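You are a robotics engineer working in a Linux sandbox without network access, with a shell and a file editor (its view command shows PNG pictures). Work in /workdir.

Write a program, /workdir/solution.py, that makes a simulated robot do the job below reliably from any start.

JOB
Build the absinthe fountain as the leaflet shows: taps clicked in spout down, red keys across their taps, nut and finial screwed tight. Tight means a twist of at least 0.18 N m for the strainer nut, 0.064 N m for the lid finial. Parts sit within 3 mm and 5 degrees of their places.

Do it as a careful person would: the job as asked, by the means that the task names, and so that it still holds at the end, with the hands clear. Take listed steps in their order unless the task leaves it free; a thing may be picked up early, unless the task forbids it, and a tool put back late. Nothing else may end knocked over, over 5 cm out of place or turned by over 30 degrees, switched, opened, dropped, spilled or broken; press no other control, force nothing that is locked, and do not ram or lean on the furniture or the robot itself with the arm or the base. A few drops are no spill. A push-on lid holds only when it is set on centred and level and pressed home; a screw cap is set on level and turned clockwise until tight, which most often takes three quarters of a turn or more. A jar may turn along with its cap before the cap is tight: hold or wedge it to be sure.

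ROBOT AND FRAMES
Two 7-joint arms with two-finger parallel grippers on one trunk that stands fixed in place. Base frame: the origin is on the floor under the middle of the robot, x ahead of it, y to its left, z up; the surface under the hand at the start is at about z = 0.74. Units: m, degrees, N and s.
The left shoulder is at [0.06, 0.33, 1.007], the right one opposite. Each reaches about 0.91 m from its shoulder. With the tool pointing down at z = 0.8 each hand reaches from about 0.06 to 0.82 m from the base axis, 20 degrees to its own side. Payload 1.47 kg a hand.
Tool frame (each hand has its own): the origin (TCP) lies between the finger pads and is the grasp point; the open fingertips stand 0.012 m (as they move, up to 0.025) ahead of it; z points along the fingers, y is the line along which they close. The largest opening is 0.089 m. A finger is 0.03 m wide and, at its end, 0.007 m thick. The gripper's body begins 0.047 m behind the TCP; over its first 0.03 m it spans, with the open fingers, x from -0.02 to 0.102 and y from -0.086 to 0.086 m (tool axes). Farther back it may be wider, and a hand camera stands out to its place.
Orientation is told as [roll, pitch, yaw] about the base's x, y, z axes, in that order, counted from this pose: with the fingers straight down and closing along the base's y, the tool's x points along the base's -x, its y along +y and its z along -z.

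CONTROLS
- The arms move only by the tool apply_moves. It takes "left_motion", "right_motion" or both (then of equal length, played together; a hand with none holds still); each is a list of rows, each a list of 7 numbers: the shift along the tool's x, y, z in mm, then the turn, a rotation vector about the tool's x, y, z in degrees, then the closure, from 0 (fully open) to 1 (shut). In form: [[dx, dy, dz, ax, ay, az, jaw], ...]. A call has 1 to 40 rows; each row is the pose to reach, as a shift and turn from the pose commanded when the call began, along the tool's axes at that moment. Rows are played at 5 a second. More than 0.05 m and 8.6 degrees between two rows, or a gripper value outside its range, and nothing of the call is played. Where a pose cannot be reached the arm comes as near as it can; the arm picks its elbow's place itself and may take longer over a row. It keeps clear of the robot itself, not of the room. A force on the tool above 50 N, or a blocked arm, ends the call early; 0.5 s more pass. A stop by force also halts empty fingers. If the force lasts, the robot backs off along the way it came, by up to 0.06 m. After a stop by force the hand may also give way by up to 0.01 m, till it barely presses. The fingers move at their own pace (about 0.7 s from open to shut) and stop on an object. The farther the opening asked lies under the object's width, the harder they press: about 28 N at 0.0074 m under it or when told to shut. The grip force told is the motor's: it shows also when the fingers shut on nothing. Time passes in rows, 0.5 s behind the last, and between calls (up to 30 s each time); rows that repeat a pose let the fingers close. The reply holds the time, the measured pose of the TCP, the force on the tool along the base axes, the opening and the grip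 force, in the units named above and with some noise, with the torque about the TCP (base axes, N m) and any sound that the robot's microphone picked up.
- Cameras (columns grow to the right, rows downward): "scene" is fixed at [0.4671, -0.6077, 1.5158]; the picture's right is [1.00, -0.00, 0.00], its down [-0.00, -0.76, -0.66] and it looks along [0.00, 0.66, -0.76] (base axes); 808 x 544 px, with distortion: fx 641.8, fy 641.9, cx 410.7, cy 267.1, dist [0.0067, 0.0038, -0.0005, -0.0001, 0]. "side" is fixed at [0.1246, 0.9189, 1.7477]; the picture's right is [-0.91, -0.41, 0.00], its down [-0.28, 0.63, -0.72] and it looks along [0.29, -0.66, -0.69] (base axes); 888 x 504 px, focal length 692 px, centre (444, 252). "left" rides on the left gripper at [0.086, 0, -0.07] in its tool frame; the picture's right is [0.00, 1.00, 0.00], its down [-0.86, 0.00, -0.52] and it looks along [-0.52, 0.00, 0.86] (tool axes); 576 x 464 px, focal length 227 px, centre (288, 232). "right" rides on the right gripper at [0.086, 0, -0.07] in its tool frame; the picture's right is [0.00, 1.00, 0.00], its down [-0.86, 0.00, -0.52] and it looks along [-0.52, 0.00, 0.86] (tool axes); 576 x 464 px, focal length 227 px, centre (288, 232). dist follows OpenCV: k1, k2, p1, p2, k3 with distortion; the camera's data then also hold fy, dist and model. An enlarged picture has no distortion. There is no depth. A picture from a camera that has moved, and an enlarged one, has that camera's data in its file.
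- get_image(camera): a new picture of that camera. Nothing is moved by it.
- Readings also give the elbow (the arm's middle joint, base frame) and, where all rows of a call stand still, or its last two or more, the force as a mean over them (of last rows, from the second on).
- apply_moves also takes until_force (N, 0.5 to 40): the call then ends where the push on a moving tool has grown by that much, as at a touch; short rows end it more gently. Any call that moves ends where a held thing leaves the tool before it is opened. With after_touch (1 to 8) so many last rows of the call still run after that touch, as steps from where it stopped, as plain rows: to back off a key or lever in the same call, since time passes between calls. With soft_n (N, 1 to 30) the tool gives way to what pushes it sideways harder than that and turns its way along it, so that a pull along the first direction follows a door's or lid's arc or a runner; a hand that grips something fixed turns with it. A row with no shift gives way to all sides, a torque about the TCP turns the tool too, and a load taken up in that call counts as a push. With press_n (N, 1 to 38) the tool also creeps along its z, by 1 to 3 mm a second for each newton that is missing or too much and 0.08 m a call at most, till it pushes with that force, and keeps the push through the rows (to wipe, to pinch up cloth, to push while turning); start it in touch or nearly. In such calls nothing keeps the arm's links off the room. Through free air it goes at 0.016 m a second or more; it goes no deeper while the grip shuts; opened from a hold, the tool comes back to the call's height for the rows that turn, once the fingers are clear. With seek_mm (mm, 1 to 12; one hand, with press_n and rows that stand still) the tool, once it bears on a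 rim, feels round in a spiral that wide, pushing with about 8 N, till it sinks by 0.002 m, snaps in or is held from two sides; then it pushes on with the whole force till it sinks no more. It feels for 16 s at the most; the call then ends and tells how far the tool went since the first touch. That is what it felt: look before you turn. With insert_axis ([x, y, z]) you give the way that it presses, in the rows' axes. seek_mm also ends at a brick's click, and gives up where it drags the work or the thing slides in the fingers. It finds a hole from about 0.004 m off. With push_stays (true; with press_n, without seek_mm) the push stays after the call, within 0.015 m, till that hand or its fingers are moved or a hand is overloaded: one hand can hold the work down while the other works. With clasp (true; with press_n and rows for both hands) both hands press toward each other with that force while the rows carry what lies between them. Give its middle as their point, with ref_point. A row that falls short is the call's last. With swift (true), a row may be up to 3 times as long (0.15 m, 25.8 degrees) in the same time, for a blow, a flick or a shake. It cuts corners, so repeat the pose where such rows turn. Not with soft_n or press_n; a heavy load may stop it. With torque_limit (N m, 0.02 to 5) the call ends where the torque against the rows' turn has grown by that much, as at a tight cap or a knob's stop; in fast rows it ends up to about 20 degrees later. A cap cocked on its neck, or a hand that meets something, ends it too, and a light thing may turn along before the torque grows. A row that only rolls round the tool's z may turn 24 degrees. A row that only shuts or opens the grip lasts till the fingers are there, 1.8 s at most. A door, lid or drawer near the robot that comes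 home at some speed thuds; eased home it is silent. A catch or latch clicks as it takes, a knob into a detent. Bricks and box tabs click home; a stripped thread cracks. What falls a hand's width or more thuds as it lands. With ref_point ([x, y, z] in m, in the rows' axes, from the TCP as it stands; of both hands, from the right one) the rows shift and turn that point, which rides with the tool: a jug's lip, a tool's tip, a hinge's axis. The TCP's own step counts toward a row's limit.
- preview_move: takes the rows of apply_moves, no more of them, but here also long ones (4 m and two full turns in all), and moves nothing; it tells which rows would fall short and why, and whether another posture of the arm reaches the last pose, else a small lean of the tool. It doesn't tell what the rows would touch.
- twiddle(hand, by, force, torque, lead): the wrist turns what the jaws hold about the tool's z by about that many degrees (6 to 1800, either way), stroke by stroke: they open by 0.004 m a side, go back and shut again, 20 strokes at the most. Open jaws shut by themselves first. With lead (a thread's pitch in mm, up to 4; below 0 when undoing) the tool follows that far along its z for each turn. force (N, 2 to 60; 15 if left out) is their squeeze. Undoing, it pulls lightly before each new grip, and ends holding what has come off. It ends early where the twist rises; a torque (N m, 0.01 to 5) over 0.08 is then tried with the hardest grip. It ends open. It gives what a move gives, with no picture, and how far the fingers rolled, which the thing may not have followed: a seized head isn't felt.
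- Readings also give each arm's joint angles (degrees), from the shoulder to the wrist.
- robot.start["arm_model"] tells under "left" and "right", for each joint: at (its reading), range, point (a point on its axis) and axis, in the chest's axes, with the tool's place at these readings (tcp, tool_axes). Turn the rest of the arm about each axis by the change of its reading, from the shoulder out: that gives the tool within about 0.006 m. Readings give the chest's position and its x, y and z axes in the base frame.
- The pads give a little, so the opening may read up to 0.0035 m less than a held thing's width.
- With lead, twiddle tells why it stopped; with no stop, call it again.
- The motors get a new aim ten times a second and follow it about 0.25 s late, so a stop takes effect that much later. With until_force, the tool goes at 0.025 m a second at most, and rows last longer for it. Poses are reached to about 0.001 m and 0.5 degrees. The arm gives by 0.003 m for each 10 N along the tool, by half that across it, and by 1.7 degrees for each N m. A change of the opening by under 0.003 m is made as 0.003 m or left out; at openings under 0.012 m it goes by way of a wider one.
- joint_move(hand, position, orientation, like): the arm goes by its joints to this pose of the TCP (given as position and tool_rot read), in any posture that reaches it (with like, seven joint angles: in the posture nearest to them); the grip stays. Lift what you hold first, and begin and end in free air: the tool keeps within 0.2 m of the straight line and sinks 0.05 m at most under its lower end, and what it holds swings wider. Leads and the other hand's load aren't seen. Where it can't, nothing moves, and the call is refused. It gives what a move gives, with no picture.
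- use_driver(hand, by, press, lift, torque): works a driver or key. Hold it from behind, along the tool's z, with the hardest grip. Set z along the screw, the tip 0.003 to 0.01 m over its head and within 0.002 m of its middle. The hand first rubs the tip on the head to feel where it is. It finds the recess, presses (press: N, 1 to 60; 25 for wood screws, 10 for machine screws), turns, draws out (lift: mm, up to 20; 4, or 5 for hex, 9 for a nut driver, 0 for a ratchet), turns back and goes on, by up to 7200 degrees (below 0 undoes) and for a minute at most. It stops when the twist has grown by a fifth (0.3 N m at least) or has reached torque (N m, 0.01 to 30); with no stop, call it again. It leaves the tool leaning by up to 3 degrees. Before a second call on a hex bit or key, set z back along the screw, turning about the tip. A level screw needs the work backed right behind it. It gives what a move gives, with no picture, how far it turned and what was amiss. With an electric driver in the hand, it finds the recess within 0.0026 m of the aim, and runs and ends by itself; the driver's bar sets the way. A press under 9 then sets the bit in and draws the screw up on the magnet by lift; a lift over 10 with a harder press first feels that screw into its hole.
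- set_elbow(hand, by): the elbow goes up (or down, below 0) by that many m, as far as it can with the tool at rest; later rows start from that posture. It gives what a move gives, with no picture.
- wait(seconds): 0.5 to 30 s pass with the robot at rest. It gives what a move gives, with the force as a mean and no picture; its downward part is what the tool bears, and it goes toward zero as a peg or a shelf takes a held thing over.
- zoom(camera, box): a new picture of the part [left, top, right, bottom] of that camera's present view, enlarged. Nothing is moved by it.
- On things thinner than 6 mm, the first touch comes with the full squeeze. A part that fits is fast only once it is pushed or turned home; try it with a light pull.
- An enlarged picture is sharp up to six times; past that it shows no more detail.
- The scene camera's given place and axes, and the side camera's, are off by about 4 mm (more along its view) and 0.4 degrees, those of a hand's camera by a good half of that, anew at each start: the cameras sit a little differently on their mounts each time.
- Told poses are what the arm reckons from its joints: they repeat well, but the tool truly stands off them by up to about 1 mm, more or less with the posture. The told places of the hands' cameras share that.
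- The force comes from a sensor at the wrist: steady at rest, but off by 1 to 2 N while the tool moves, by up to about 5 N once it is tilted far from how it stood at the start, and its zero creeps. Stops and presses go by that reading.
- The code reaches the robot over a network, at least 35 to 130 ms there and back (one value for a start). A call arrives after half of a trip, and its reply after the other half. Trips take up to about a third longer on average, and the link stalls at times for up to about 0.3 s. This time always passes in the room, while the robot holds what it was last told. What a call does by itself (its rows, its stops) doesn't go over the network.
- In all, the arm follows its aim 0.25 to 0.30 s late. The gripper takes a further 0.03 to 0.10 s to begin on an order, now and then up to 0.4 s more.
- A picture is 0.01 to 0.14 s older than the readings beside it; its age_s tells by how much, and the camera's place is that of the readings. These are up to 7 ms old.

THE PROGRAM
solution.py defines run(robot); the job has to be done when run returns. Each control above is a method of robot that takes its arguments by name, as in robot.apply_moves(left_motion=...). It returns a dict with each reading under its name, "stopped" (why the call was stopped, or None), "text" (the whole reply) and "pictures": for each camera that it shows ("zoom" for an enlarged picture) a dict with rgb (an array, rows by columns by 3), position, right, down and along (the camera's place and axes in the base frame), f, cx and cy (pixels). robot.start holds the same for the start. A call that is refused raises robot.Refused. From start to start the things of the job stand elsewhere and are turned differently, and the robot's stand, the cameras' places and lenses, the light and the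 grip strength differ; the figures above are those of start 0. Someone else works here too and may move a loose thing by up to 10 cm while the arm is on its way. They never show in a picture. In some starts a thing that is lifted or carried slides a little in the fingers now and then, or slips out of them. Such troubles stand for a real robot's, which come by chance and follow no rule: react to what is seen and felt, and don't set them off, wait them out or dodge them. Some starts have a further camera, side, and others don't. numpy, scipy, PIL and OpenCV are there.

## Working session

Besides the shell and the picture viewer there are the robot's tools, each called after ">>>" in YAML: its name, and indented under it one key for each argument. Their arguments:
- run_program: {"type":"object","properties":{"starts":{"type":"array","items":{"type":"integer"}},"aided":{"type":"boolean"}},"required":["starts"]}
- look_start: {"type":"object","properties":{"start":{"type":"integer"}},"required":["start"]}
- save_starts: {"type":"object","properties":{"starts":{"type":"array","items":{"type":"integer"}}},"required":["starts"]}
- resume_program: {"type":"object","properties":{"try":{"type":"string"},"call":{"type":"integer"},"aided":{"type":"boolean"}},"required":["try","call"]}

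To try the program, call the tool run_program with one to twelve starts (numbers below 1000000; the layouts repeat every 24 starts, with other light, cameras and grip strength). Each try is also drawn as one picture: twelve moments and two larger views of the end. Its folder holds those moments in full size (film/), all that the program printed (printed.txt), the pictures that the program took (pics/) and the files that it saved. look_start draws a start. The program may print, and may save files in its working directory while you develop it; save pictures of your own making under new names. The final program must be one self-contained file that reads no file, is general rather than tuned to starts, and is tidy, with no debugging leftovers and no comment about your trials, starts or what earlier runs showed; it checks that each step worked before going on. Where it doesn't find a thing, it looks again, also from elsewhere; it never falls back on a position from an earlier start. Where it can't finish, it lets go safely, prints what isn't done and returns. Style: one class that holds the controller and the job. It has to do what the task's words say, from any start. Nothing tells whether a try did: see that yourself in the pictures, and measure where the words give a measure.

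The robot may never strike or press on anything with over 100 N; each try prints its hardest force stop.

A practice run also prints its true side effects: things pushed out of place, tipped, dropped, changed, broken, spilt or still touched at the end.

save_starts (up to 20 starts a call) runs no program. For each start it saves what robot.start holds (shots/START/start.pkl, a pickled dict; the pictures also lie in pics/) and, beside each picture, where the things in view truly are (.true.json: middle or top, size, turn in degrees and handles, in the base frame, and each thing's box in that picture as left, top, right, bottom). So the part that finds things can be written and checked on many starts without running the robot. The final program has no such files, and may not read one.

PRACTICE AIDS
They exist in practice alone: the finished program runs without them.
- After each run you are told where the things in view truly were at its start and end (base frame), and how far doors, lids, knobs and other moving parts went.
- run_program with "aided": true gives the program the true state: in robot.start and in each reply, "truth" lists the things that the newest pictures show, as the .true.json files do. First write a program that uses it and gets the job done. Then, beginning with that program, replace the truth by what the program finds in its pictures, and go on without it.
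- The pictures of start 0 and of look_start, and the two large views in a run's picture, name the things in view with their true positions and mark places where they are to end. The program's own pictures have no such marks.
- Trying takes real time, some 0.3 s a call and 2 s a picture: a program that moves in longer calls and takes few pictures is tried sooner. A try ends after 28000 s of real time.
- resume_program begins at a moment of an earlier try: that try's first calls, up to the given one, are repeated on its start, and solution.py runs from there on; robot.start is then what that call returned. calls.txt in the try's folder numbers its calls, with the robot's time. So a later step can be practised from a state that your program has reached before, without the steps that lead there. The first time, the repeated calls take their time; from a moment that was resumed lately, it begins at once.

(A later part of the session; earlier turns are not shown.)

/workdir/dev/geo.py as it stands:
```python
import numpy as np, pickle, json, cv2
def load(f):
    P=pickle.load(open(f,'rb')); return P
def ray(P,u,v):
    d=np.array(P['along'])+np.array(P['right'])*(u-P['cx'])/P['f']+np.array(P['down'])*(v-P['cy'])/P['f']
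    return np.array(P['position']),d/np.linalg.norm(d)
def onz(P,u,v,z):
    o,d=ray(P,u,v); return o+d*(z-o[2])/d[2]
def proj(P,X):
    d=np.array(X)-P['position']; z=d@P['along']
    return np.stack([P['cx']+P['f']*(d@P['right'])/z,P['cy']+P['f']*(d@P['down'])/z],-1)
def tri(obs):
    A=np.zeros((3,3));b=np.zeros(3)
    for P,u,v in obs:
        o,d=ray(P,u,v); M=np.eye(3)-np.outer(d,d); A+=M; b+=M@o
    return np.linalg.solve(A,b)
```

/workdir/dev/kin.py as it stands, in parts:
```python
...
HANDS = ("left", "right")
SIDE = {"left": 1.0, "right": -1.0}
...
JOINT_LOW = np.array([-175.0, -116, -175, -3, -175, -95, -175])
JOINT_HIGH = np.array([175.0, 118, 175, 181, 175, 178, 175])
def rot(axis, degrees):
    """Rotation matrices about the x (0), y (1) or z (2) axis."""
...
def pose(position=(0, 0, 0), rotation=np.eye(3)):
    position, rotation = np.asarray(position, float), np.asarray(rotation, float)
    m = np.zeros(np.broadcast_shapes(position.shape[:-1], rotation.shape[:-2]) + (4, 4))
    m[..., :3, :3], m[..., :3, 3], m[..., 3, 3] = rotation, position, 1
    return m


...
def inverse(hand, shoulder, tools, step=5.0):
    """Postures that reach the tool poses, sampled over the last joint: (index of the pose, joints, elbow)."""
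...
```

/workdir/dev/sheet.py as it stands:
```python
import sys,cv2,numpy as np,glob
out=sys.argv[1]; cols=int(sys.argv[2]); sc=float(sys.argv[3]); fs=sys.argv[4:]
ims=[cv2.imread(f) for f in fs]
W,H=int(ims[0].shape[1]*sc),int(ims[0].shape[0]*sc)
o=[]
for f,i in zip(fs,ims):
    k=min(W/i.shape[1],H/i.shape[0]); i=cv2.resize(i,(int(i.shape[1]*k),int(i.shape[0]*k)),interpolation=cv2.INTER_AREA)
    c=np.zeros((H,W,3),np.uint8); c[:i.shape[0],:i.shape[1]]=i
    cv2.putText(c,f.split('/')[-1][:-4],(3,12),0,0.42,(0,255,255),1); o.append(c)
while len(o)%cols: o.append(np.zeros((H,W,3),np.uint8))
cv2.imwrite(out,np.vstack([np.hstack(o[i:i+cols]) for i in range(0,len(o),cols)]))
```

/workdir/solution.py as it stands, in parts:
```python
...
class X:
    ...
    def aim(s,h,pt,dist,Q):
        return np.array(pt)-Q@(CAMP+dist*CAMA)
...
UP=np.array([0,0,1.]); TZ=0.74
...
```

```bash
cd /workdir; cat > dev/y.py <<'E'
import cv2, pickle, math
from scipy.spatial.transform import Rotation as Rot
R0=np.diag([-1.,1.,-1.]); UP=np.array([0,0,1.])
def Qy(yaw,pitch=0): return rot(2,yaw)@rot(1,pitch)@R0
def at(pt,Q,d): return np.array(pt,float)-Q[:,2]*d
def sh(T,d): T=T.copy(); T[:3,3]+=d; return T
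def spin(T,C,deg,dz=0): return pose(C+UP*dz,rot(2,deg))@pose(-C)@T
class Y:
    def __init__(s,robot,jaw):
        s.r=robot; s.last=robot.start; s.jaw=jaw; s.aim={h:s.tool(h) for h in HANDS}; s.n=0
    def tool(s,h): return pose(s.last[h+'_position'],Rot.from_euler('xyz',s.last[h+'_tool_rot'],degrees=True).as_matrix()@R0)
    def play(s,h,rows,say=True,**kw):
        inv=np.linalg.inv(s.aim[h]); m=[[float(v) for v in [*(inv@T)[:3,3]*1000,*Rot.from_matrix((inv@T)[:3,:3]).as_rotvec(degrees=True),j]] for T,j in rows]
        s.last=s.r.apply_moves(**{h+'_motion':m},**kw); s.aim[h]=rows[-1][0]; s.jaw[h]=rows[-1][1]
        if say: s.say(h)
        if s.last['stopped'] or 'press_n' in kw:
            T=s.tool(h); f=T[:3,:3].T@s.last[h+'_ft_force']; s.aim[h]=T@pose(-f*[0.00015,0.00015,0.0003])
        return s.last
    def go(s,h,*way,step=0.04,turn=8.,hold=0,**kw):
        rows=[];T=s.aim[h]
        for U in way:
            rv=Rot.from_matrix(T[:3,:3].T@U[:3,:3]).as_rotvec(); d=U[:3,3]-T[:3,3]
            n=max(1,math.ceil(max(np.linalg.norm(d)/step,np.degrees(np.linalg.norm(rv))/turn)))
            rows+=[(pose(T[:3,3]+d*i/n,T[:3,:3]@Rot.from_rotvec(rv*i/n).as_matrix()),s.jaw[h]) for i in range(1,n+1)]; T=U
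        rows+=[rows[-1]]*hold
        for i in range(0,len(rows),40):
            if s.play(h,rows[i:i+40],**kw)['stopped']: break
    def grip(s,h,w,say=True): s.play(h,[(s.aim[h],float(np.clip(1-w/0.0887,0,1)))]*2,say=say)
    def say(s,h):
        L=s.last; T=s.tool(h)
        print(f"{L['clock']} {h[0]} z={T[2,3]:.4f} e={np.round((T[:3,3]-s.aim[h][:3,3])*1000,1)} a={np.round(Rot.from_matrix(T[:3,:3]@s.aim[h][:3,:3].T).as_rotvec(degrees=True),1)} F={L[h+'_ft_force']} M={L[h+'_moment']} w={L[h+'_grip_width']}",(L['stopped'] or '')[:getattr(s,'sl',60)],*[l[:200] for l in L['text'].split('\n')[19:] if not l.startswith(('chest','left','right','stopped in'))])
    def hop(s,h,T,K=1):
        S=np.array([0.06,0.33*SIDE[h],1.007]); n,q,e=inverse(h,S,T[None],2.)
        ok=((q>JOINT_LOW+5)&(q<JOINT_HIGH-5)).all(1); q,e=q[ok],e[ok]
        like=q[np.argmin(-e[:,2]*300+np.abs(q[:,4])*0.3+np.maximum(0,np.abs(q[:,6])-130))]
        s.last=s.r.joint_move(hand=h,position=[float(v) for v in T[:3,3]],orientation=[float(v) for v in Rot.from_matrix(T[:3,:3]@R0).as_euler('xyz',degrees=True)],like=[float(v) for v in like]); s.aim[h]=T; s.say(h)
    def look(s,h,pt,dist,Q): return pose(np.array(pt)-Q@(np.array([0.086,0,-0.07])+dist*np.array([-0.517,0,0.856])),Q)
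    def pic(s,cam,name,pt=None,half=None):
        box=None
        if pt is not None:
            if cam in HANDS:
                T=s.tool(cam); Q=T[:3,:3]; c=T[:3,3]+Q@[0.086,0,-0.07]; A=Q@[-0.517,0,0.856]; Rr=Q[:,1]; D=np.cross(A,Rr); f=227.1; cx,cy=288,232; W,H=576,464
            else:
                P=s.r.get_image(camera=cam)['pictures'][cam]; c=P['position'];A=P['along'];Rr=P['right'];D=P['down'];f=P['f'];cx=P['cx'];cy=P['cy'];H,W=P['rgb'].shape[:2]
            d=np.array(pt)-c; z=d@A; u=cx+f*(d@Rr)/z; v=cy+f*(d@D)/z; hw=min(f*half/z,W/2-1);hh=hw*H/W;u=np.clip(u,hw,W-hw);v=np.clip(v,hh,H-hh);box=[u-hw,v-hh,u+hw,v+hh]
        r=s.r.zoom(camera=cam,box=[float(b) for b in box]) if box is not None else s.r.get_image(camera=cam)
        P=dict(r['pictures']['zoom' if box is not None else cam]); cv2.imwrite(f'x_{name}.png',P['rgb'][...,::-1])
        P['read']={k:v for k,v in s.last.items() if k not in('pictures','text')}; P['box']=box; P['cam']=cam
        pickle.dump(P,open(f'x_{name}.pkl','wb')); return P
E
cat > dev/mk.sh <<'E'
#!/bin/bash
cat /workdir/dev/kin.py /workdir/dev/y.py /workdir/dev/$1 > /workdir/solution.py
E
cat > dev/e23.py <<'E'
def run(robot):
    x=Y(robot,{'left':0.66,'right':1}); F=np.array([0.6075,0.039,0.74]); h='right'; x.sl=400
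    Q=Qy(-146,20); off=at(UP*(0.068-0.008),Q,0.012); G=pose(F+off,Q)
    x.go(h,sh(G,UP*0.2),hold=1)
    x.go(h,sh(G,UP*0.175),step=0.002,until_force=3)
    z=x.tool(h)[2,3]-G[2,3]; G=sh(G,UP*z); print(z)
    arc=lambda a,b,s,j:[(spin(G,F,t),j) for t in np.linspace(a,b,int(math.ceil(abs(b-a)/s))+1)[1:]]
    x.play(h,arc(0,50,8,1),say=False); G=sh(G,-UP*0.0007)
    for i in range(22):
        r=x.play(h,arc(50,-50,7,1),torque_limit=0.08)
        if r['stopped']: break
        G=sh(G,-UP*0.0015*100/360); o=1-0.036/0.0887
        x.play(h,[(x.aim[h],o)]*2+arc(-50,50,24,o)+[(spin(G,F,50),o)]*2+[(spin(G,F,50),1)]*2,say=False,swift=True)
    print('strokes',i)
E
dev/mk.sh e23.py
```

```text
(no output)
```

>>> resume_program:
  try: "027_start0"
  call: 211

```text
start 0: the program ran to its end; ended at 472 s after 46 calls; force stops 0; side effects: af nut is still touched; picture: runs/029_start0/film.png
truly, at the start (base frame, m): stem sleeve middle [0.747, 0.102, 0.79], turned -127.0 degrees; tap hub middle [0.734, -0.205, 0.755], turned 86.0 degrees; tap key middle [0.484, -0.231, 0.756], turned -24.0 degrees; tap key middle [0.375, -0.135, 0.756], turned 171.0 degrees; tap key middle [0.716, 0.025, 0.756], turned 16.0 degrees; tap key middle [0.496, 0.023, 0.756], turned -84.0 degrees; bowl seal middle [0.542, -0.246, 0.744], turned -179.0 degrees; fountain bowl middle [0.7, 0.233, 0.782], turned -132.0 degrees; fountain lid middle [0.547, 0.33, 0.765], turned 90.0 degrees; drip tap middle [0.418, 0.281, 0.761], turned -84.0 degrees; drip tap middle [0.424, 0.229, 0.761], turned -84.0 degrees; drip tap middle [0.429, 0.177, 0.761], turned -84.0 degrees; drip tap middle [0.434, 0.126, 0.761], turned -84.0 degrees; strainer nut middle [0.523, -0.067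, 0.752], turned -173.0 degrees; lid finial middle [0.653, -0.169, 0.751], turned 165.0 degrees; tap holder middle [0.432, 0.204, 0.748], turned -84.0 degrees
truly, at the end (base frame, m): stem sleeve middle [0.607, 0.039, 0.83], turned -127.0 degrees; tap hub middle [0.607, 0.039, 0.895], turned 95.0 degrees; tap key middle [0.598, -0.185, 0.747], turned -157.0 degrees; tap key middle [0.375, -0.135, 0.756], turned 171.0 degrees; tap key middle [0.716, 0.025, 0.756], turned 16.0 degrees; tap key middle [0.496, 0.023, 0.756], turned -84.0 degrees; bowl seal middle [0.607, 0.039, 0.914], turned -177.0 degrees; fountain bowl middle [0.607, 0.039, 0.961], turned -132.0 degrees; fountain lid middle [0.547, 0.33, 0.765], turned 90.0 degrees; drip tap middle [0.418, 0.281, 0.761], turned -84.0 degrees; drip tap middle [0.424, 0.229, 0.761], turned -84.0 degrees; drip tap middle [0.429, 0.177, 0.761], turned -84.0 degrees; drip tap middle [0.548, 0.034, 0.889], turned -85.0 degrees; strainer nut middle [0.608, 0.039, 0.957], turned -137.0 degrees; lid finial middle [0.653, -0.169, 0.751], turned 166.0 degrees; fountain foot middle [0.608, 0.039, 0.837], turned -85.0 degrees
s on the row's line, as far along as the tool got
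0.19052368855056911
323.8 r z=1.0012 e=[-0.3 -0.3  0.1] a=[-0.   0.2  1. ] F=[3.9, -1.6, -0.3] M=[0.07, -0.12, 0.03] w=0.0255 
331.1 r z=1.0006 e=[ 0.8 -0.5 -0.1] a=[ 0.  -0.   0.2] F=[3.4, 0.7, -0.3] M=[0.06, 0.05, 0.03] w=0.0255 
338.3 r z=0.9996 e=[ 0.7 -0.4 -0.7] a=[-0.  -0.   0.3] F=[2.7, -1.2, -0.3] M=[0.07, -0.03, 0.03] w=0.0255 
345.2 r z=1.0002 e=[ 0.4 -0.2  0.3] a=[-0.1  0.1  0.3] F=[3.2, 1.0, -0.2] M=[0.0, -0.01, 0.03] w=0.0255 
352.1 r z=1.0000 e=[ 0.3 -0.4  0.6] a=[0.  0.1 0.2] F=[3.4, 0.3, 0.0] M=[0.03, 0.0, 0.03] w=0.0255 
359.2 r z=0.9991 e=[ 0.7 -0.3  0.1] a=[-0.1  0.1  0.3] F=[1.8, -1.7, -0.1] M=[0.34, -0.01, 0.01] w=0.0255 
366.2 r z=0.9988 e=[ 0.5 -0.3  0.2] a=[-0.  -0.   0.3] F=[3.1, 0.7, -0.1] M=[0.28, -0.01, 0.02] w=0.0261 
373.7 r z=0.9984 e=[ 0.5 -0.3  0.2] a=[0.  0.1 0.4] F=[2.8, -1.1, 0.0] M=[0.03, -0.03, 0.04] w=0.0252 
381.4 r z=0.9981 e=[ 0.  -0.2  0.3] a=[0.1 0.3 0.4] F=[-0.2, -0.2, -0.2] M=[0.03, 0.0, -0.03] w=0.0261 
388.6 r z=0.9984 e=[ 0.2 -0.4  1. ] a=[ 0.1  0.2 -0. ] F=[2.6, 0.1, -0.1] M=[0.08, -0.02, 0.03] w=0.0255 
395.5 r z=0.9981 e=[ 0.3 -0.2  1.2] a=[-0.   0.2 -0. ] F=[1.2, -1.2, 0.0] M=[0.23, -0.02, -0.01] w=0.0255 
402.4 r z=0.9981 e=[ 0.4 -0.4  1.6] a=[0.1 0.3 0.4] F=[-1.1, 0.1, 0.0] M=[0.06, -0.04, 0.0] w=0.0255 
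409.3 r z=0.9975 e=[ 0.7 -0.2  1.4] a=[0.  0.1 0.1] F=[2.1, -0.3, -0.2] M=[0.01, -0.03, 0.0] w=0.0255 
417.0 r z=0.9974 e=[ 0.2 -0.2  1.7] a=[-0.  -0.1  0.2] F=[2.3, -0.2, 0.5] M=[0.02, -0.01, 0.01] w=0.0255 
424.1 r z=0.9955 e=[ 0.6 -0.4  0.2] a=[0.1 0.2 0.2] F=[2.2, -0.7, -0.2] M=[0.26, -0.06, 0.01] w=0.0255 
431.1 r z=0.9959 e=[ 0.4 -0.3  1. ] a=[0.  0.1 0.1] F=[2.1, -0.6, -0.3] M=[-0.01, -0.01, -0.01] w=0.0261 
438.0 r z=0.9950 e=[ 0.4 -0.3  0.6] a=[0.1 0.2 0. ] F=[1.5, -1.7, -0.1] M=[0.32, -0.05, 0.02] w=0.0255 
444.9 r z=0.9952 e=[ 0.2 -0.2  1.2] a=[0.  0.1 0.1] F=[1.4, -1.3, -0.1] M=[0.01, -0.05, 0.0] w=0.0261 
451.9 r z=0.9950 e=[ 0.4 -0.5  1.4] a=[0.  0.  0.1] F=[1.8, -1.7, -0.2] M=[0.08, -0.01, 0.02] w=0.0252 
458.8 r z=0.9936 e=[ 0.6 -0.4  0.4] a=[-0.   0.2  0.2] F=[1.2, -1.8, -0.3] M=[0.04, -0.04, -0.01] w=0.0261 
465.7 r z=0.9944 e=[ 0.3 -0.4  1.6] a=[0.1 0.3 0.1] F=[1.0, -2.1, -0.1] M=[0.27, -0.04, 0.01] w=0.0255 
472.2 r z=0.9942 e=[ 0.7 -1.7  1.8] a=[ 0.  -0.  21.6] F=[0.0, 1.1, 0.1] M=[-0.05, -0.07, -0.17] w=0.0255 stopped in row 14 (right hand): the torque grew by the amount asked; the commanded pose is now the measured one
strokes 21
```

```bash
cd /workdir; tail -1 runs/029_start0/calls.txt; cat > dev/e24.py <<'E'
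def run(robot):
    x=Y(robot,{'left':0.66,'right':1}); F=np.array([0.6078,0.039,0.74]); h='right'; x.sl=100
    x.grip(h,0.036); G=spin(x.aim[h],F,60); x.go(h,G); x.grip(h,0)
    for a in (1,2,3,4,6,8,10,14,18,24,30):
        x.play(h,[(spin(G,F,-a),1)]*2)
    x.grip(h,0.036); x.go(h,sh(x.aim[h],UP*0.09)); x.hop(h,pose([0.5,-0.25,1.1],Qy(-146,0)))
    h='left'; L=np.array([0.547,0.33,0.74]); Q=Qy(180,10); off=at(UP*0.033,Q,0.018)
    x.grip(h,0.045); x.hop(h,pose(L+off+UP*0.08,Q)); x.pic(h,'l0',L+UP*0.02,0.08); x.go(h,pose(L+off,Q),hold=1); x.grip(h,0); x.pic(h,'l1')
    x.go(h,pose(L+off+UP*0.28,Q),step=0.03); x.go(h,pose(F+off+UP*0.28,Q),hold=1); x.pic(h,'l2')
    x.pic('scene','l3',F+UP*0.27,0.12)
    x.go(h,pose(F+off+UP*0.25,Q),step=0.002,until_force=3); print(x.tool(h)[:3,3]-off-F)
    x.grip(h,0.045); x.go(h,sh(x.aim[h],UP*0.05)); x.pic(h,'l4'); x.pic(h,'l5',F+UP*0.3,0.03);x.pic('scene','l6',F+UP*0.27,0.12)
E
dev/mk.sh e24.py
```

```text
257 472.2 s apply_moves
```

>>> resume_program:
  try: "029_start0"
  call: 257

```text
start 0: the program ran to its end; ended at 513 s after 35 calls; force stops 0; side effects: none; picture: runs/030_start0/film.png
truly, at the start (base frame, m): stem sleeve middle [0.747, 0.102, 0.79], turned -127.0 degrees; tap hub middle [0.734, -0.205, 0.755], turned 86.0 degrees; tap key middle [0.484, -0.231, 0.756], turned -24.0 degrees; tap key middle [0.375, -0.135, 0.756], turned 171.0 degrees; tap key middle [0.716, 0.025, 0.756], turned 16.0 degrees; tap key middle [0.496, 0.023, 0.756], turned -84.0 degrees; bowl seal middle [0.542, -0.246, 0.744], turned -179.0 degrees; fountain bowl middle [0.7, 0.233, 0.782], turned -132.0 degrees; fountain lid middle [0.547, 0.33, 0.765], turned 90.0 degrees; drip tap middle [0.418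, 0.281, 0.761], turned -84.0 degrees; drip tap middle [0.424, 0.229, 0.761], turned -84.0 degrees; drip tap middle [0.429, 0.177, 0.761], turned -84.0 degrees; drip tap middle [0.434, 0.126, 0.761], turned -84.0 degrees; strainer nut middle [0.523, -0.067, 0.752], turned -173.0 degrees; lid finial middle [0.653, -0.169, 0.751], turned 165.0 degrees; tap holder middle [0.432, 0.204, 0.748], turned -84.0 degrees
truly, at the end (base frame, m): stem sleeve middle [0.607, 0.039, 0.83], turned -128.0 degrees; tap hub middle [0.607, 0.039, 0.895], turned 93.0 degrees; tap key middle [0.598, -0.185, 0.747], turned -157.0 degrees; tap key middle [0.375, -0.135, 0.756], turned 171.0 degrees; tap key middle [0.716, 0.025, 0.756], turned 16.0 degrees; tap key middle [0.496, 0.023, 0.756], turned -84.0 degrees; fountain bowl middle [0.607, 0.039, 0.961], turned -134.0 degrees; fountain lid middle [0.609, 0.039, 1.022], turned 90.0 degrees; drip tap middle [0.418, 0.281, 0.761], turned -84.0 degrees; drip tap middle [0.424, 0.229, 0.761], turned -84.0 degrees; drip tap middle [0.429, 0.177, 0.761], turned -84.0 degrees; drip tap middle [0.548, 0.035, 0.889], turned -87.0 degrees; strainer nut middle [0.608, 0.039, 0.957], turned -155.0 degrees; lid finial middle [0.653, -0.169, 0.751], turned 166.0 degrees; fountain foot middle [0.608, 0.039, 0.837], turned -85.0 degrees; key holder middle [0.42, -0.095, 0.748], turned -90.0 degrees
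] M=[-0.01, 0.0, 0.13] w=0.0261 
479.2 r z=0.9949 e=[-0.5 -0.2  0.6] a=[-0.1  0.3  0.7] F=[0.0, 0.1, 0.0] M=[-0.03, -0.04, 0.16] w=0.0261 
480.3 r z=0.9948 e=[-0.5 -0.2  0.5] a=[-0.1  0.3  0.4] F=[0.1, 0.1, -0.2] M=[-0.03, -0.04, 0.16] w=0.0261 
481.3 r z=0.9948 e=[-0.5 -0.1  0.5] a=[-0.1  0.3  0.7] F=[0.1, 0.2, -0.2] M=[-0.05, -0.04, 0.17] w=0.0261 
482.4 r z=0.9948 e=[-0.5 -0.2  0.5] a=[-0.1  0.3  0.5] F=[0.1, 0.2, 0.1] M=[0.01, 0.02, 0.17] w=0.0261 
483.4 r z=0.9949 e=[-0.3 -0.3  0.6] a=[-0.1  0.3  0.8] F=[0.2, -0.1, -0.1] M=[-0.02, -0.02, 0.19] w=0.0261 
484.5 r z=0.9949 e=[-0.3 -0.2  0.6] a=[-0.1  0.2  0.6] F=[0.5, -0.2, -0.1] M=[0.02, -0.01, 0.25] w=0.0261 
485.6 r z=0.9949 e=[-0.2 -0.   0.6] a=[-0.1  0.2  0.7] F=[0.4, 0.4, 0.0] M=[-0.02, -0.07, 0.25] w=0.0261 
486.6 r z=0.9948 e=[-0.2  0.3  0.5] a=[-0.1  0.1  0.8] F=[0.7, 0.8, 0.0] M=[0.0, -0.04, 0.19] w=0.0255 
487.7 r z=0.9947 e=[0.  0.5 0.4] a=[0.1 0.1 0.8] F=[1.2, 2.2, 0.1] M=[-0.03, -0.07, 0.26] w=0.0255 
488.8 r z=0.9947 e=[-0.   0.2  0.4] a=[0.  0.1 0.8] F=[-0.4, 0.3, 0.3] M=[-0.04, -0.07, 0.27] w=0.0252 
490.0 r z=0.9946 e=[-0.1  0.2  0.3] a=[0.  0.1 0.3] F=[-0.3, 0.2, -0.2] M=[-0.01, -0.05, -0.03] w=0.0365 
491.4 r z=1.0845 e=[-0.4  0.1  0.2] a=[0.  0.1 0.3] F=[-0.4, 0.2, 0.0] M=[-0.02, -0.04, -0.03] w=0.0365 
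492.8 r z=1.1004 e=[-1.2 -0.5  0.4] a=[ 0.1 -0.4  0.1] F=[-0.5, -0.3, 0.2] M=[0.03, -0.07, 0.0] w=0.0365 
494.3 l z=1.1002 e=[ 0.1 -0.1  0.1] a=[ 0.1  0.  -0.1] F=[-0.5, -0.5, -0.2] M=[0.07, -0.07, 0.0] w=0.0447 
497.3 l z=0.8709 e=[ 0.1 -0.8  0.2] a=[0.1 0.1 0.1] F=[-0.5, -0.5, -0.6] M=[0.04, -0.08, 0.02] w=0.0447 
498.8 l z=0.7911 e=[-0.3  0.   0.4] a=[0.1 0.2 0.1] F=[-0.6, -0.8, -0.6] M=[0.11, -0.08, 0.03] w=0.0447 
500.2 l z=0.7913 e=[-0.2  0.   0.6] a=[0.2 0.2 0.1] F=[-1.7, -0.8, 2.1] M=[-0.01, -0.13, -0.01] w=0.022 
503.0 l z=1.0706 e=[ 0.1  0.  -0.1] a=[0.1 0.3 0.1] F=[-0.4, -1.0, -2.2] M=[0.15, -0.09, 0.03] w=0.022 
505.5 l z=1.0698 e=[-0.3 -0.2 -0.9] a=[ 0.1 -0.2  0.1] F=[-0.4, -0.7, -2.1] M=[0.09, -0.06, 0.03] w=0.022 
509.5 l z=1.0474 e=[ 0.  -0.4  6.7] a=[ 0.2 -0.2  0.1] F=[-0.4, -0.7, -0.4] M=[0.14, -0.08, 0.03] w=0.022 stopped in row 15 (left hand): the force on the tool changed by as much as was asked; the commanded 
[ 2.5667198e-05 -4.0000000e-04  2.5667346e-01]
511.0 l z=1.0473 e=[-0.1 -0.1 -0.2] a=[0. 0. 0.] F=[-0.4, -0.6, -0.6] M=[0.09, -0.06, 0.03] w=0.0452 
512.2 l z=1.0970 e=[-0.1 -0.1 -0.5] a=[-0.2  0.2 -0. ] F=[-0.4, -0.6, -0.8] M=[0.09, -0.07, 0.03] w=0.0452
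```

```bash
cd /workdir; d=runs/030_start0; head -8 $d/printed.txt; python dev/sheet.py tmp/a.png 4 0.7 $d/x_l?.png; tail -1 $d/calls.txt
```

```text
473.4 r z=0.9943 e=[0. 0. 0.] a=[0. 0. 0.] F=[-0.2, 0.2, -0.2] M=[-0.02, -0.04, -0.02] w=0.0365 
475.7 r z=0.9947 e=[-0.3 -0.2  0.4] a=[-0.1  0.2  0.3] F=[-0.2, 0.1, -0.4] M=[0.01, -0.02, -0.03] w=0.0365 
477.1 r z=0.9949 e=[-0.5 -0.1  0.6] a=[-0.1  0.3  0.4] F=[-1.4, 0.3, 0.4] M=[-0.03, 0.02, 0.01] w=0.0261 
478.1 r z=0.9949 e=[-0.5 -0.2  0.6] a=[-0.1  0.3  0.7] F=[-0.3, 0.3, -0.2] M=[-0.01, 0.0, 0.13] w=0.0261 
479.2 r z=0.9949 e=[-0.5 -0.2  0.6] a=[-0.1  0.3  0.7] F=[0.0, 0.1, 0.0] M=[-0.03, -0.04, 0.16] w=0.0261 
480.3 r z=0.9948 e=[-0.5 -0.2  0.5] a=[-0.1  0.3  0.4] F=[0.1, 0.1, -0.2] M=[-0.03, -0.04, 0.16] w=0.0261 
481.3 r z=0.9948 e=[-0.5 -0.1  0.5] a=[-0.1  0.3  0.7] F=[0.1, 0.2, -0.2] M=[-0.05, -0.04, 0.17] w=0.0261 
482.4 r z=0.9948 e=[-0.5 -0.2  0.5] a=[-0.1  0.3  0.5] F=[0.1, 0.2, 0.1] M=[0.01, 0.02, 0.17] w=0.0261 
292 512.6 s zoom
```

View /workdir/tmp/a.png

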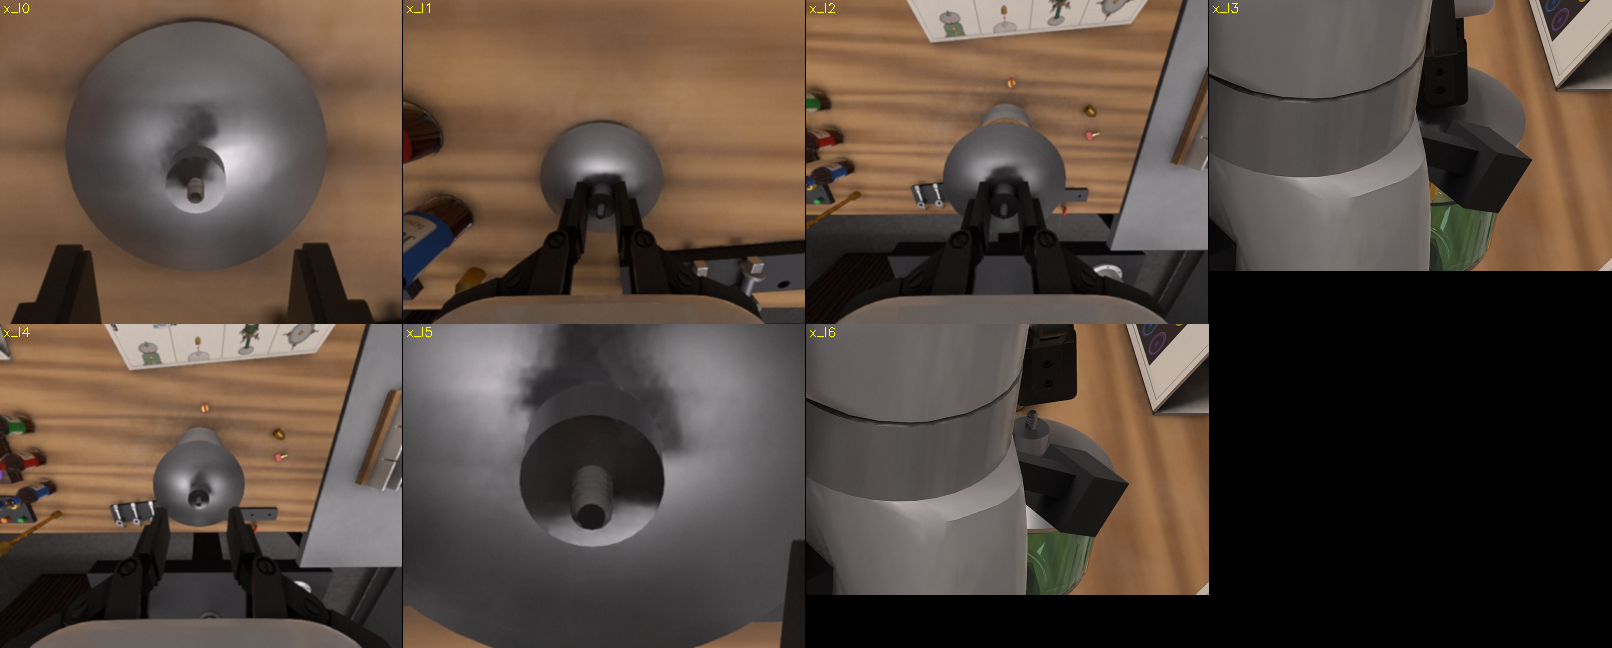

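```bash
cd /workdir; cat > dev/e25.py <<'E'
def run(robot):
    x=Y(robot,{'left':0.5,'right':0.6}); F=np.array([0.6078,0.039,0.74]); h='right'; x.sl=100
    x.go('left',sh(x.aim['left'],UP*0.03)); x.hop('left',pose([0.35,0.4,1.12],Qy(180,0)))
    P=np.array([0.653,-0.169,0.751]); x.grip(h,0.0887)
    x.hop(h,x.look(h,P,0.25,Qy(-180,0))); x.go(h,x.look(h,P,0.17,Qy(-180,25)),hold=1); x.pic(h,'f0',P,0.03)
    x.go(h,x.look(h,P,0.17,Qy(-110,20)),hold=1); x.pic(h,'f1',P,0.03)
E
dev/mk.sh e25.py
```

```text
(no output)
```

>>> resume_program:
  try: "030_start0"
  call: 292

```text
start 0: the program ran to its end; ended at 525 s after 8 calls; force stops 0; side effects: none; picture: runs/031_start0/film.png
truly, at the start (base frame, m): stem sleeve middle [0.747, 0.102, 0.79], turned -127.0 degrees; tap hub middle [0.734, -0.205, 0.755], turned 86.0 degrees; tap key middle [0.484, -0.231, 0.756], turned -24.0 degrees; tap key middle [0.375, -0.135, 0.756], turned 171.0 degrees; tap key middle [0.716, 0.025, 0.756], turned 16.0 degrees; tap key middle [0.496, 0.023, 0.756], turned -84.0 degrees; bowl seal middle [0.542, -0.246, 0.744], turned -179.0 degrees; fountain bowl middle [0.7, 0.233, 0.782], turned -132.0 degrees; fountain lid middle [0.547, 0.33, 0.765], turned 90.0 degrees; drip tap middle [0.418, 0.281, 0.761], turned -84.0 degrees; drip tap middle [0.424, 0.229, 0.761], turned -84.0 degrees; drip tap middle [0.429, 0.177, 0.761], turned -84.0 degrees; drip tap middle [0.434, 0.126, 0.761], turned -84.0 degrees; strainer nut middle [0.523, -0.067, 0.752], turned -173.0 degrees; lid finial middle [0.653, -0.169, 0.751], turned 165.0 degrees; tap holder middle [0.432, 0.204, 0.748], turned -84.0 degrees
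truly, at the end (base frame, m): stem sleeve middle [0.607, 0.039, 0.83], turned -128.0 degrees; tap hub middle [0.607, 0.039, 0.895], turned 93.0 degrees; tap key middle [0.598, -0.185, 0.747], turned -157.0 degrees; tap key middle [0.716, 0.025, 0.756], turned 16.0 degrees; tap key middle [0.496, 0.023, 0.756], turned -84.0 degrees; fountain bowl middle [0.607, 0.039, 0.961], turned -134.0 degrees; fountain lid middle [0.609, 0.039, 1.022], turned 90.0 degrees; drip tap middle [0.418, 0.281, 0.761], turned -84.0 degrees; drip tap middle [0.424, 0.229, 0.761], turned -84.0 degrees; drip tap middle [0.429, 0.177, 0.761], turned -84.0 degrees; drip tap middle [0.548, 0.035, 0.889], turned -87.0 degrees; strainer nut middle [0.608, 0.039, 0.957], turned -155.0 degrees; lid finial middle [0.653, -0.169, 0.751], turned 166.0 degrees; fountain foot middle [0.608, 0.039, 0.837], turned -85.0 degrees; long baffle middle [0.635, -0.436, 0.774], turned -180.0 degrees; key holder middle [0.42, -0.095, 0.748], turned -90.0 degrees
514.4 l z=1.1263 e=[ 0.3  0.7 -0.8] a=[0. 0. 0.] F=[-0.4, -0.7, -0.7] M=[0.09, -0.06, 0.02] w=0.0452 
517.2 l z=1.1198 e=[ 0.2 -0.2 -0.2] a=[-0.2 -0.1 -0.1] F=[-0.3, -0.4, -0.3] M=[0.06, -0.03, 0.02] w=0.0452 
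518.7 r z=1.0999 e=[0. 0. 0.] a=[-0.1 -0.1 -0. ] F=[-0.4, 0.1, 0.1] M=[0.0, -0.06, -0.01] w=0.0887 
520.6 r z=0.8940 e=[-0.9  0.5 -1. ] a=[-0.3  0.2  0. ] F=[-0.3, 0.1, 0.1] M=[0.0, -0.05, 0.0] w=0.0887 
522.3 r z=0.8205 e=[-0.3 -0.6  0.3] a=[-0.1  0.  -0.1] F=[-0.1, 0.1, 0.0] M=[-0.02, -0.02, -0.02] w=0.0887 
525.1 r z=0.8221 e=[-0.3 -0.1 -0.5] a=[ 0.1  0.1 -0.1] F=[-0.3, 0.2, -0.1] M=[-0.03, -0.02, -0.02] w=0.0887
```

```bash
cd /workdir; d=runs/031_start0; python dev/sheet.py tmp/a.png 2 1 $d/x_f?.png; tail -1 $d/calls.txt
```

```text
300 525.2 s zoom
```

View /workdir/tmp/a.png

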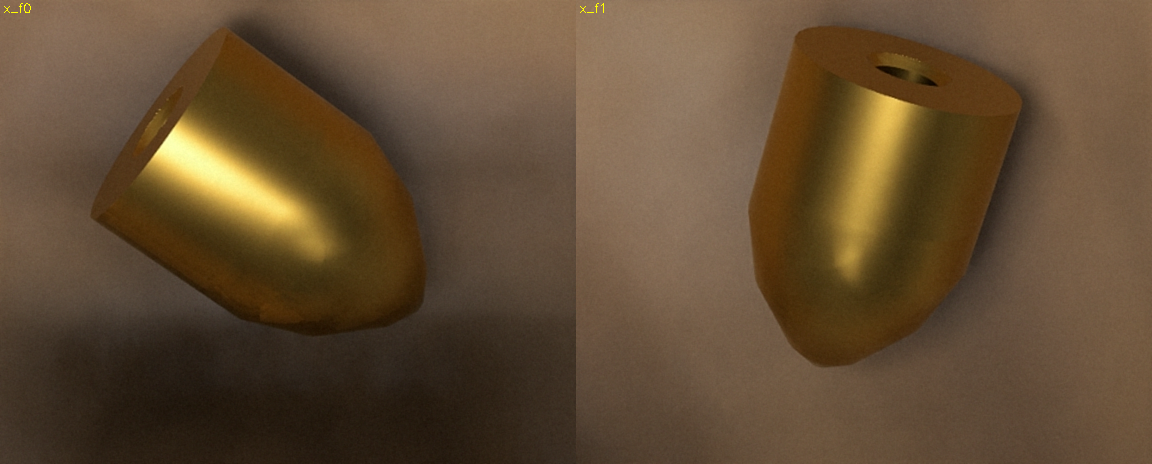

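```bash
cd /workdir; python - <<'E'
import sys; sys.path.insert(0,'dev')
from geo import *
from scipy.optimize import least_squares
np.set_printoptions(precision=4,suppress=True)
Ps=[load(f'runs/031_start0/x_f{i}.pkl') for i in (0,1)]
pts=[]
for P in Ps:
    im=cv2.GaussianBlur(P['rgb'],(0,0),1).astype(float)+3
    m=(np.log(im[...,2]/im[...,1])<-0.62).astype(np.uint8); m=cv2.morphologyEx(m,cv2.MORPH_CLOSE,np.ones((9,9),np.uint8))
    c=max(cv2.findContours(m,0,1)[0],key=len)[:,0]; hull=cv2.convexHull(c)[:,0]; pts.append(c[::6].astype(float))
zs=np.array([0,4,8,12,16,20,24,28,31,33])/1000
def res(x):
    B=x[:3]; a=np.array([np.cos(x[3])*np.cos(x[4]),np.sin(x[3])*np.cos(x[4]),np.sin(x[4])]); u=np.cross(a,[0,0,1]);u/=np.linalg.norm(u);v=np.cross(a,u)
    t=np.linspace(0,2*np.pi,120); X=np.concatenate([B+a*z+r*(np.outer(np.cos(t),u)+np.outer(np.sin(t),v)) for z,r in zip(zs,x[5:-3])])
    o=[]
    for k,(P,c) in enumerate(zip(Ps,pts)):
        h=cv2.convexHull((proj(P,X+k*x[-3:])).astype(np.float32))
        o+=[cv2.pointPolygonTest(h,(float(p[0]),float(p[1])),True) for p in c]
    return np.r_[o,x[-3:]*500,np.diff(x[5:-3],2)*200]
x0=np.r_[0.662,-0.156,0.754,np.radians(-125),-0.17,np.array([11,11,11.3,11.4,11,9.5,8,5.5,3,1.5])/1000,0,0,0]
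r=least_squares(res,x0,loss='soft_l1',diff_step=None,x_scale=np.r_[[1e-3]*3,.02,.02,[1e-3]*13],jac=lambda x:np.array([(res(x+d)-res(x-d))/(2*d.max()) for d in np.diag(np.r_[[1e-4]*3,.003,.003,[1e-4]*13])]).T,max_nfev=40)
print(r.x[:3],np.degrees(r.x[3:5]),r.x[5:]*1000,np.median(abs(r.fun)))
E
```

```text
[ 0.6637 -0.1547  0.7515] [-126.2452   -9.3246] [11.8631 11.6533 11.6181 11.7444 11.8306 11.483  10.0016  7.7098  4.9522
  3.0474 -1.2476 -0.1029  0.5318] 0.3458981266619011
```

```bash
cd /workdir; cat > dev/e26.py <<'E'
def run(robot):
    x=Y(robot,{'left':0.5,'right':0}); F=np.array([0.6088,0.039,0.74]); h='right'; x.sl=60
    P=pose([0.653,-0.169,0.751],rot(2,-126)@rot(1,100))@pose([0,0,-0.0165])
    Q=Qy(54,-28); c=(P@[0,0,0.014,1])[:3]; G=pose(at(c,Q,0.021)+UP*0.0005,Q)
    G=sh(G,UP*0.0); rel=np.linalg.inv(P)@G
    x.grip(h,0.04); x.go(h,sh(x.aim[h],UP*0.08)); x.hop(h,sh(G,UP*0.08)); x.go(h,G,hold=1); x.pic(h,'f0',c,0.04); x.grip(h,0); x.pic(h,'f1',c,0.04)
    x.go(h,sh(G,UP*0.08),step=0.02)
    S=np.array([0.62,-0.24,0.74])
    c=[pose(S,rot(2,a))@rel for a in range(0,360,10)]; U=max(c,key=lambda T:T[:3,2]@[0.9,0.2,0]); print(U.round(3))
    x.go(h,pose(S+UP*0.12,Qy(-50,0))); x.go(h,sh(U,UP*0.05)); x.go(h,sh(U,UP*0.006)); x.go(h,sh(U,-UP*0.005),step=0.002,until_force=3); x.pic(h,'f2',S,0.04)
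    x.grip(h,0.04); x.go(h,sh(x.aim[h],UP*0.06))
    Q=Qy(-150,25); off=at(UP*0.012,Q,0.02); G=pose(S+off,Q); x.go(h,sh(G,UP*0.06)); x.pic(h,'f3',S,0.04); x.go(h,G,hold=1); x.grip(h,0); x.pic(h,'f4',S,0.04)
    G=pose(F+off,Q); x.go(h,pose(S+off+UP*0.32,Q)); x.hop(h,sh(G,UP*0.325)); x.go(h,sh(G,UP*0.315),hold=1); x.pic(h,'f5',F+UP*0.31,0.03)
    x.go(h,sh(G,UP*0.295),step=0.002,until_force=3); print(x.tool(h)[:3,3]-G[:3,3]); x.pic(h,'f6',F+UP*0.31,0.03)
E
dev/mk.sh e26.py
```

```text
(no output)
```

>>> resume_program:
  try: "031_start0"
  call: 300

```text
start 0: the program ran to its end; ended at 563 s after 26 calls; force stops 0; side effects: af lid is still touched; picture: runs/032_start0/film.png
truly, at the start (base frame, m): stem sleeve middle [0.747, 0.102, 0.79], turned -127.0 degrees; tap hub middle [0.734, -0.205, 0.755], turned 86.0 degrees; tap key middle [0.484, -0.231, 0.756], turned -24.0 degrees; tap key middle [0.375, -0.135, 0.756], turned 171.0 degrees; tap key middle [0.716, 0.025, 0.756], turned 16.0 degrees; tap key middle [0.496, 0.023, 0.756], turned -84.0 degrees; bowl seal middle [0.542, -0.246, 0.744], turned -179.0 degrees; fountain bowl middle [0.7, 0.233, 0.782], turned -132.0 degrees; fountain lid middle [0.547, 0.33, 0.765], turned 90.0 degrees; drip tap middle [0.418, 0.281, 0.761], turned -84.0 degrees; drip tap middle [0.424, 0.229, 0.761], turned -84.0 degrees; drip tap middle [0.429, 0.177, 0.761], turned -84.0 degrees; drip tap middle [0.434, 0.126, 0.761], turned -84.0 degrees; strainer nut middle [0.523, -0.067, 0.752], turned -173.0 degrees; lid finial middle [0.653, -0.169, 0.751], turned 165.0 degrees; tap holder middle [0.432, 0.204, 0.748], turned -84.0 degrees
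truly, at the end (base frame, m): stem sleeve middle [0.607, 0.039, 0.83], turned -128.0 degrees; tap hub middle [0.607, 0.039, 0.895], turned 94.0 degrees; tap key middle [0.544, -0.131, 0.747], turned -4.0 degrees; tap key middle [0.375, -0.135, 0.756], turned 171.0 degrees; tap key middle [0.716, 0.025, 0.756], turned 16.0 degrees; tap key middle [0.496, 0.023, 0.756], turned -84.0 degrees; fountain bowl middle [0.607, 0.039, 0.961], turned -134.0 degrees; fountain lid middle [0.615, 0.086, 1.054], turned 104.0 degrees; drip tap middle [0.418, 0.281, 0.761], turned -84.0 degrees; drip tap middle [0.424, 0.229, 0.761], turned -84.0 degrees; drip tap middle [0.429, 0.177, 0.761], turned -84.0 degrees; drip tap middle [0.548, 0.035, 0.889], turned -86.0 degrees; strainer nut middle [0.608, 0.039, 0.957], turned -155.0 degrees; lid finial middle [0.615, -0.212, 0.751], turned 65.0 degrees; carrying post middle [0.42, 0.485, 0.825], turned 90.0 degrees; fountain foot middle [0.608, 0.039, 0.837], turned -85.0 degrees
526.7 r z=0.8225 e=[-0.1  0.1  0.5] a=[0. 0. 0.] F=[-0.3, 0.2, 0.0] M=[-0.02, -0.02, -0.03] w=0.04 
527.8 r z=0.9026 e=[-0.5  0.4  0.6] a=[-0.1 -0.1 -0. ] F=[-0.1, 0.0, -0.1] M=[0.01, 0.01, -0.02] w=0.04 
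532.3 r z=0.8504 e=[-0.7  0.6 -0.1] a=[-0.1 -0.   0.1] F=[-0.4, 0.0, 0.1] M=[0.01, -0.02, -0.03] w=0.04 
533.6 r z=0.7704 e=[-0.6 -0.1 -0.1] a=[-0.1 -0.   0.1] F=[-0.4, 0.1, 0.0] M=[-0.01, -0.03, -0.03] w=0.04 
534.9 r z=0.7703 e=[-0.6 -0.  -0.2] a=[-0.1 -0.   0.1] F=[-0.5, 0.2, 0.0] M=[-0.02, -0.02, -0.04] w=0.0229 
536.7 r z=0.8507 e=[-0.7  0.2  0.2] a=[-0.1  0.1  0.1] F=[-0.5, 0.2, -0.4] M=[-0.02, -0.04, -0.04] w=0.0229 
[[ 0.304  0.174  0.937  0.6  ]
 [ 0.054 -0.985  0.165 -0.244]
 [ 0.951 -0.    -0.309  0.76 ]
 [ 0.     0.     0.     1.   ]]
540.6 r z=0.8570 e=[ 6.1 13.7 -3. ] a=[ 0.1 -6.9 22.5] F=[-0.6, 0.3, -0.5] M=[-0.04, -0.08, -0.01] w=0.0229 
542.3 r z=0.8574 e=[26.2 17.8 47. ] a=[-95.5   9.7 112.3] F=[-0.4, -0.1, -0.5] M=[0.01, -0.06, -0.01] w=0.0229 
543.1 r z=0.8548 e=[35.5 14.6 88.4] a=[-95.6   9.3 112.7] F=[-0.6, 0.0, -0.6] M=[0.01, -0.08, 0.01] w=0.0229 
545.0 r z=0.8524 e=[45.1  9.4 97. ] a=[-95.6   9.3 112.7] F=[-0.4, 0.1, -0.5] M=[-0.01, -0.05, 0.0] w=0.0229 
546.6 r z=0.8525 e=[45.1  9.6 97.1] a=[-95.6   9.3 112.7] F=[-0.3, 0.1, 0.2] M=[-0.01, -0.04, 0.0] w=0.0403 
547.6 r z=0.8656 e=[-7.5 34.7 50.2] a=[-95.8   9.4 112.5] F=[-0.2, -0.3, -0.1] M=[0.04, -0.03, -0.01] w=0.0403 
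549.1 r z=0.8607 e=[-26.8  42.5  30.6] a=[-62.5   0.  118.6] F=[-0.4, 0.0, 0.1] M=[0.02, -0.06, 0.02] w=0.0403 
550.5 r z=0.8231 e=[15.6 22.3 53. ] a=[-62.4   0.  118.6] F=[-0.5, 0.1, 0.0] M=[0.0, -0.08, 0.01] w=0.0403 
551.9 r z=0.8231 e=[15.5 22.2 53. ] a=[-62.4   0.  118.6] F=[-0.4, 0.1, -0.1] M=[0.0, -0.08, 0.01] w=0.0 
553.2 r z=0.8681 e=[ -33.4   45.8 -222. ] a=[-62.5  -0.  118.7] F=[-0.3, 0.2, -0.3] M=[-0.02, -0.06, -0.01] w=0.0 
558.6 r z=1.1032 e=[ 1.7 -0.1  8.1] a=[ 0.3 -0.9  0. ] F=[0.3, -2.2, 3.8] M=[0.05, -0.09, -0.06] w=0.0 
559.8 r z=1.0850 e=[-0.2  0.5 -0.1] a=[-0.  0.  0.] F=[-0.4, 0.1, -0.1] M=[-0.03, -0.02, -0.03] w=0.0 
562.8 r z=1.0657 e=[ 0.2 -0.4  0.6] a=[ 0.1 -0.  -0.1] F=[-0.7, -0.5, 1.1] M=[0.01, -0.05, -0.02] w=0.0 
[ 2.19963015e-04 -3.73817383e-04  2.95573844e-01]
```

```bash
cd /workdir; d=runs/032_start0; head -8 $d/printed.txt; python dev/sheet.py tmp/a.png 4 0.6 $d/x_f?.png; tail -1 $d/calls.txt
```

```text
526.7 r z=0.8225 e=[-0.1  0.1  0.5] a=[0. 0. 0.] F=[-0.3, 0.2, 0.0] M=[-0.02, -0.02, -0.03] w=0.04 
527.8 r z=0.9026 e=[-0.5  0.4  0.6] a=[-0.1 -0.1 -0. ] F=[-0.1, 0.0, -0.1] M=[0.01, 0.01, -0.02] w=0.04 
532.3 r z=0.8504 e=[-0.7  0.6 -0.1] a=[-0.1 -0.   0.1] F=[-0.4, 0.0, 0.1] M=[0.01, -0.02, -0.03] w=0.04 
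533.6 r z=0.7704 e=[-0.6 -0.1 -0.1] a=[-0.1 -0.   0.1] F=[-0.4, 0.1, 0.0] M=[-0.01, -0.03, -0.03] w=0.04 
534.9 r z=0.7703 e=[-0.6 -0.  -0.2] a=[-0.1 -0.   0.1] F=[-0.5, 0.2, 0.0] M=[-0.02, -0.02, -0.04] w=0.0229 
536.7 r z=0.8507 e=[-0.7  0.2  0.2] a=[-0.1  0.1  0.1] F=[-0.5, 0.2, -0.4] M=[-0.02, -0.04, -0.04] w=0.0229 
[[ 0.304  0.174  0.937  0.6  ]
 [ 0.054 -0.985  0.165 -0.244]
326 563.0 s zoom
```

View /workdir/tmp/a.png

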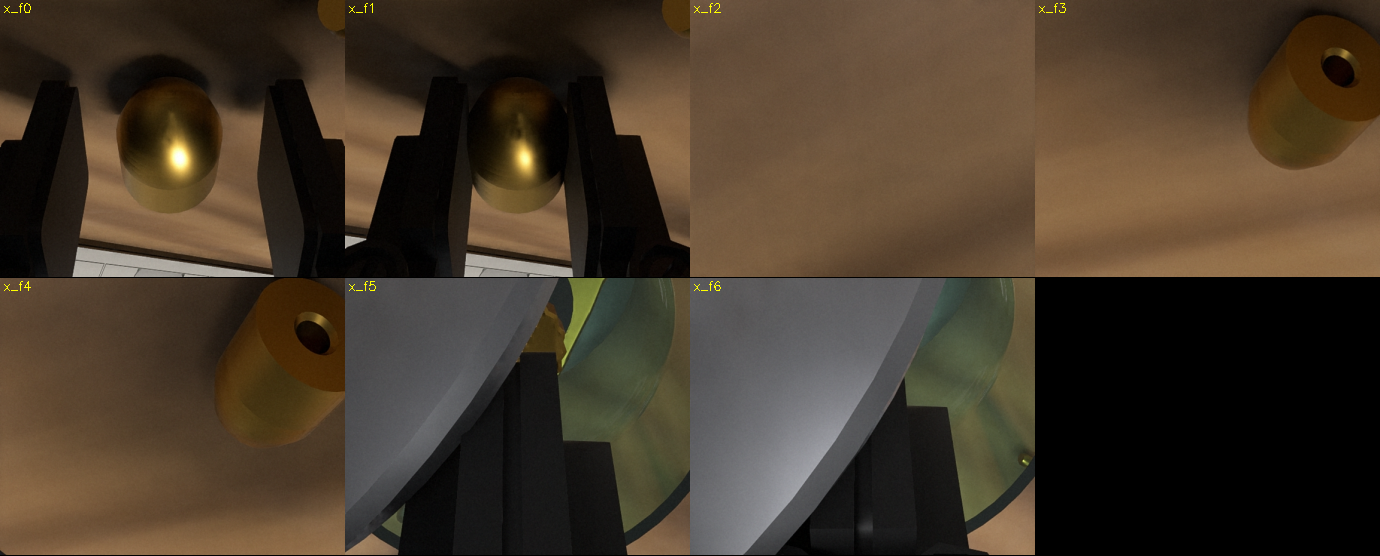

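```bash
cd /workdir; python - <<'E'
s=open('dev/e26.py').read()
s=s.replace("x.go(h,pose(S+UP*0.12,Qy(-50,0))); x.go(h,sh(U,UP*0.05));","x.hop(h,pose(S+[-0.1,0,0.15],Qy(-60,0))); x.hop(h,pose(S+[-0.1,0,0.15],Qy(-170,0))); x.go(h,sh(U,UP*0.1)); x.go(h,sh(U,UP*0.05));")
s=s.replace("x.hop(h,sh(G,UP*0.325));","x.hop(h,pose(S+off+UP*0.34,Q)); x.go(h,sh(G,UP*0.33));")
open('dev/e26.py','w').write(s)
E
dev/mk.sh e26.py
```

```text
(no output)
```

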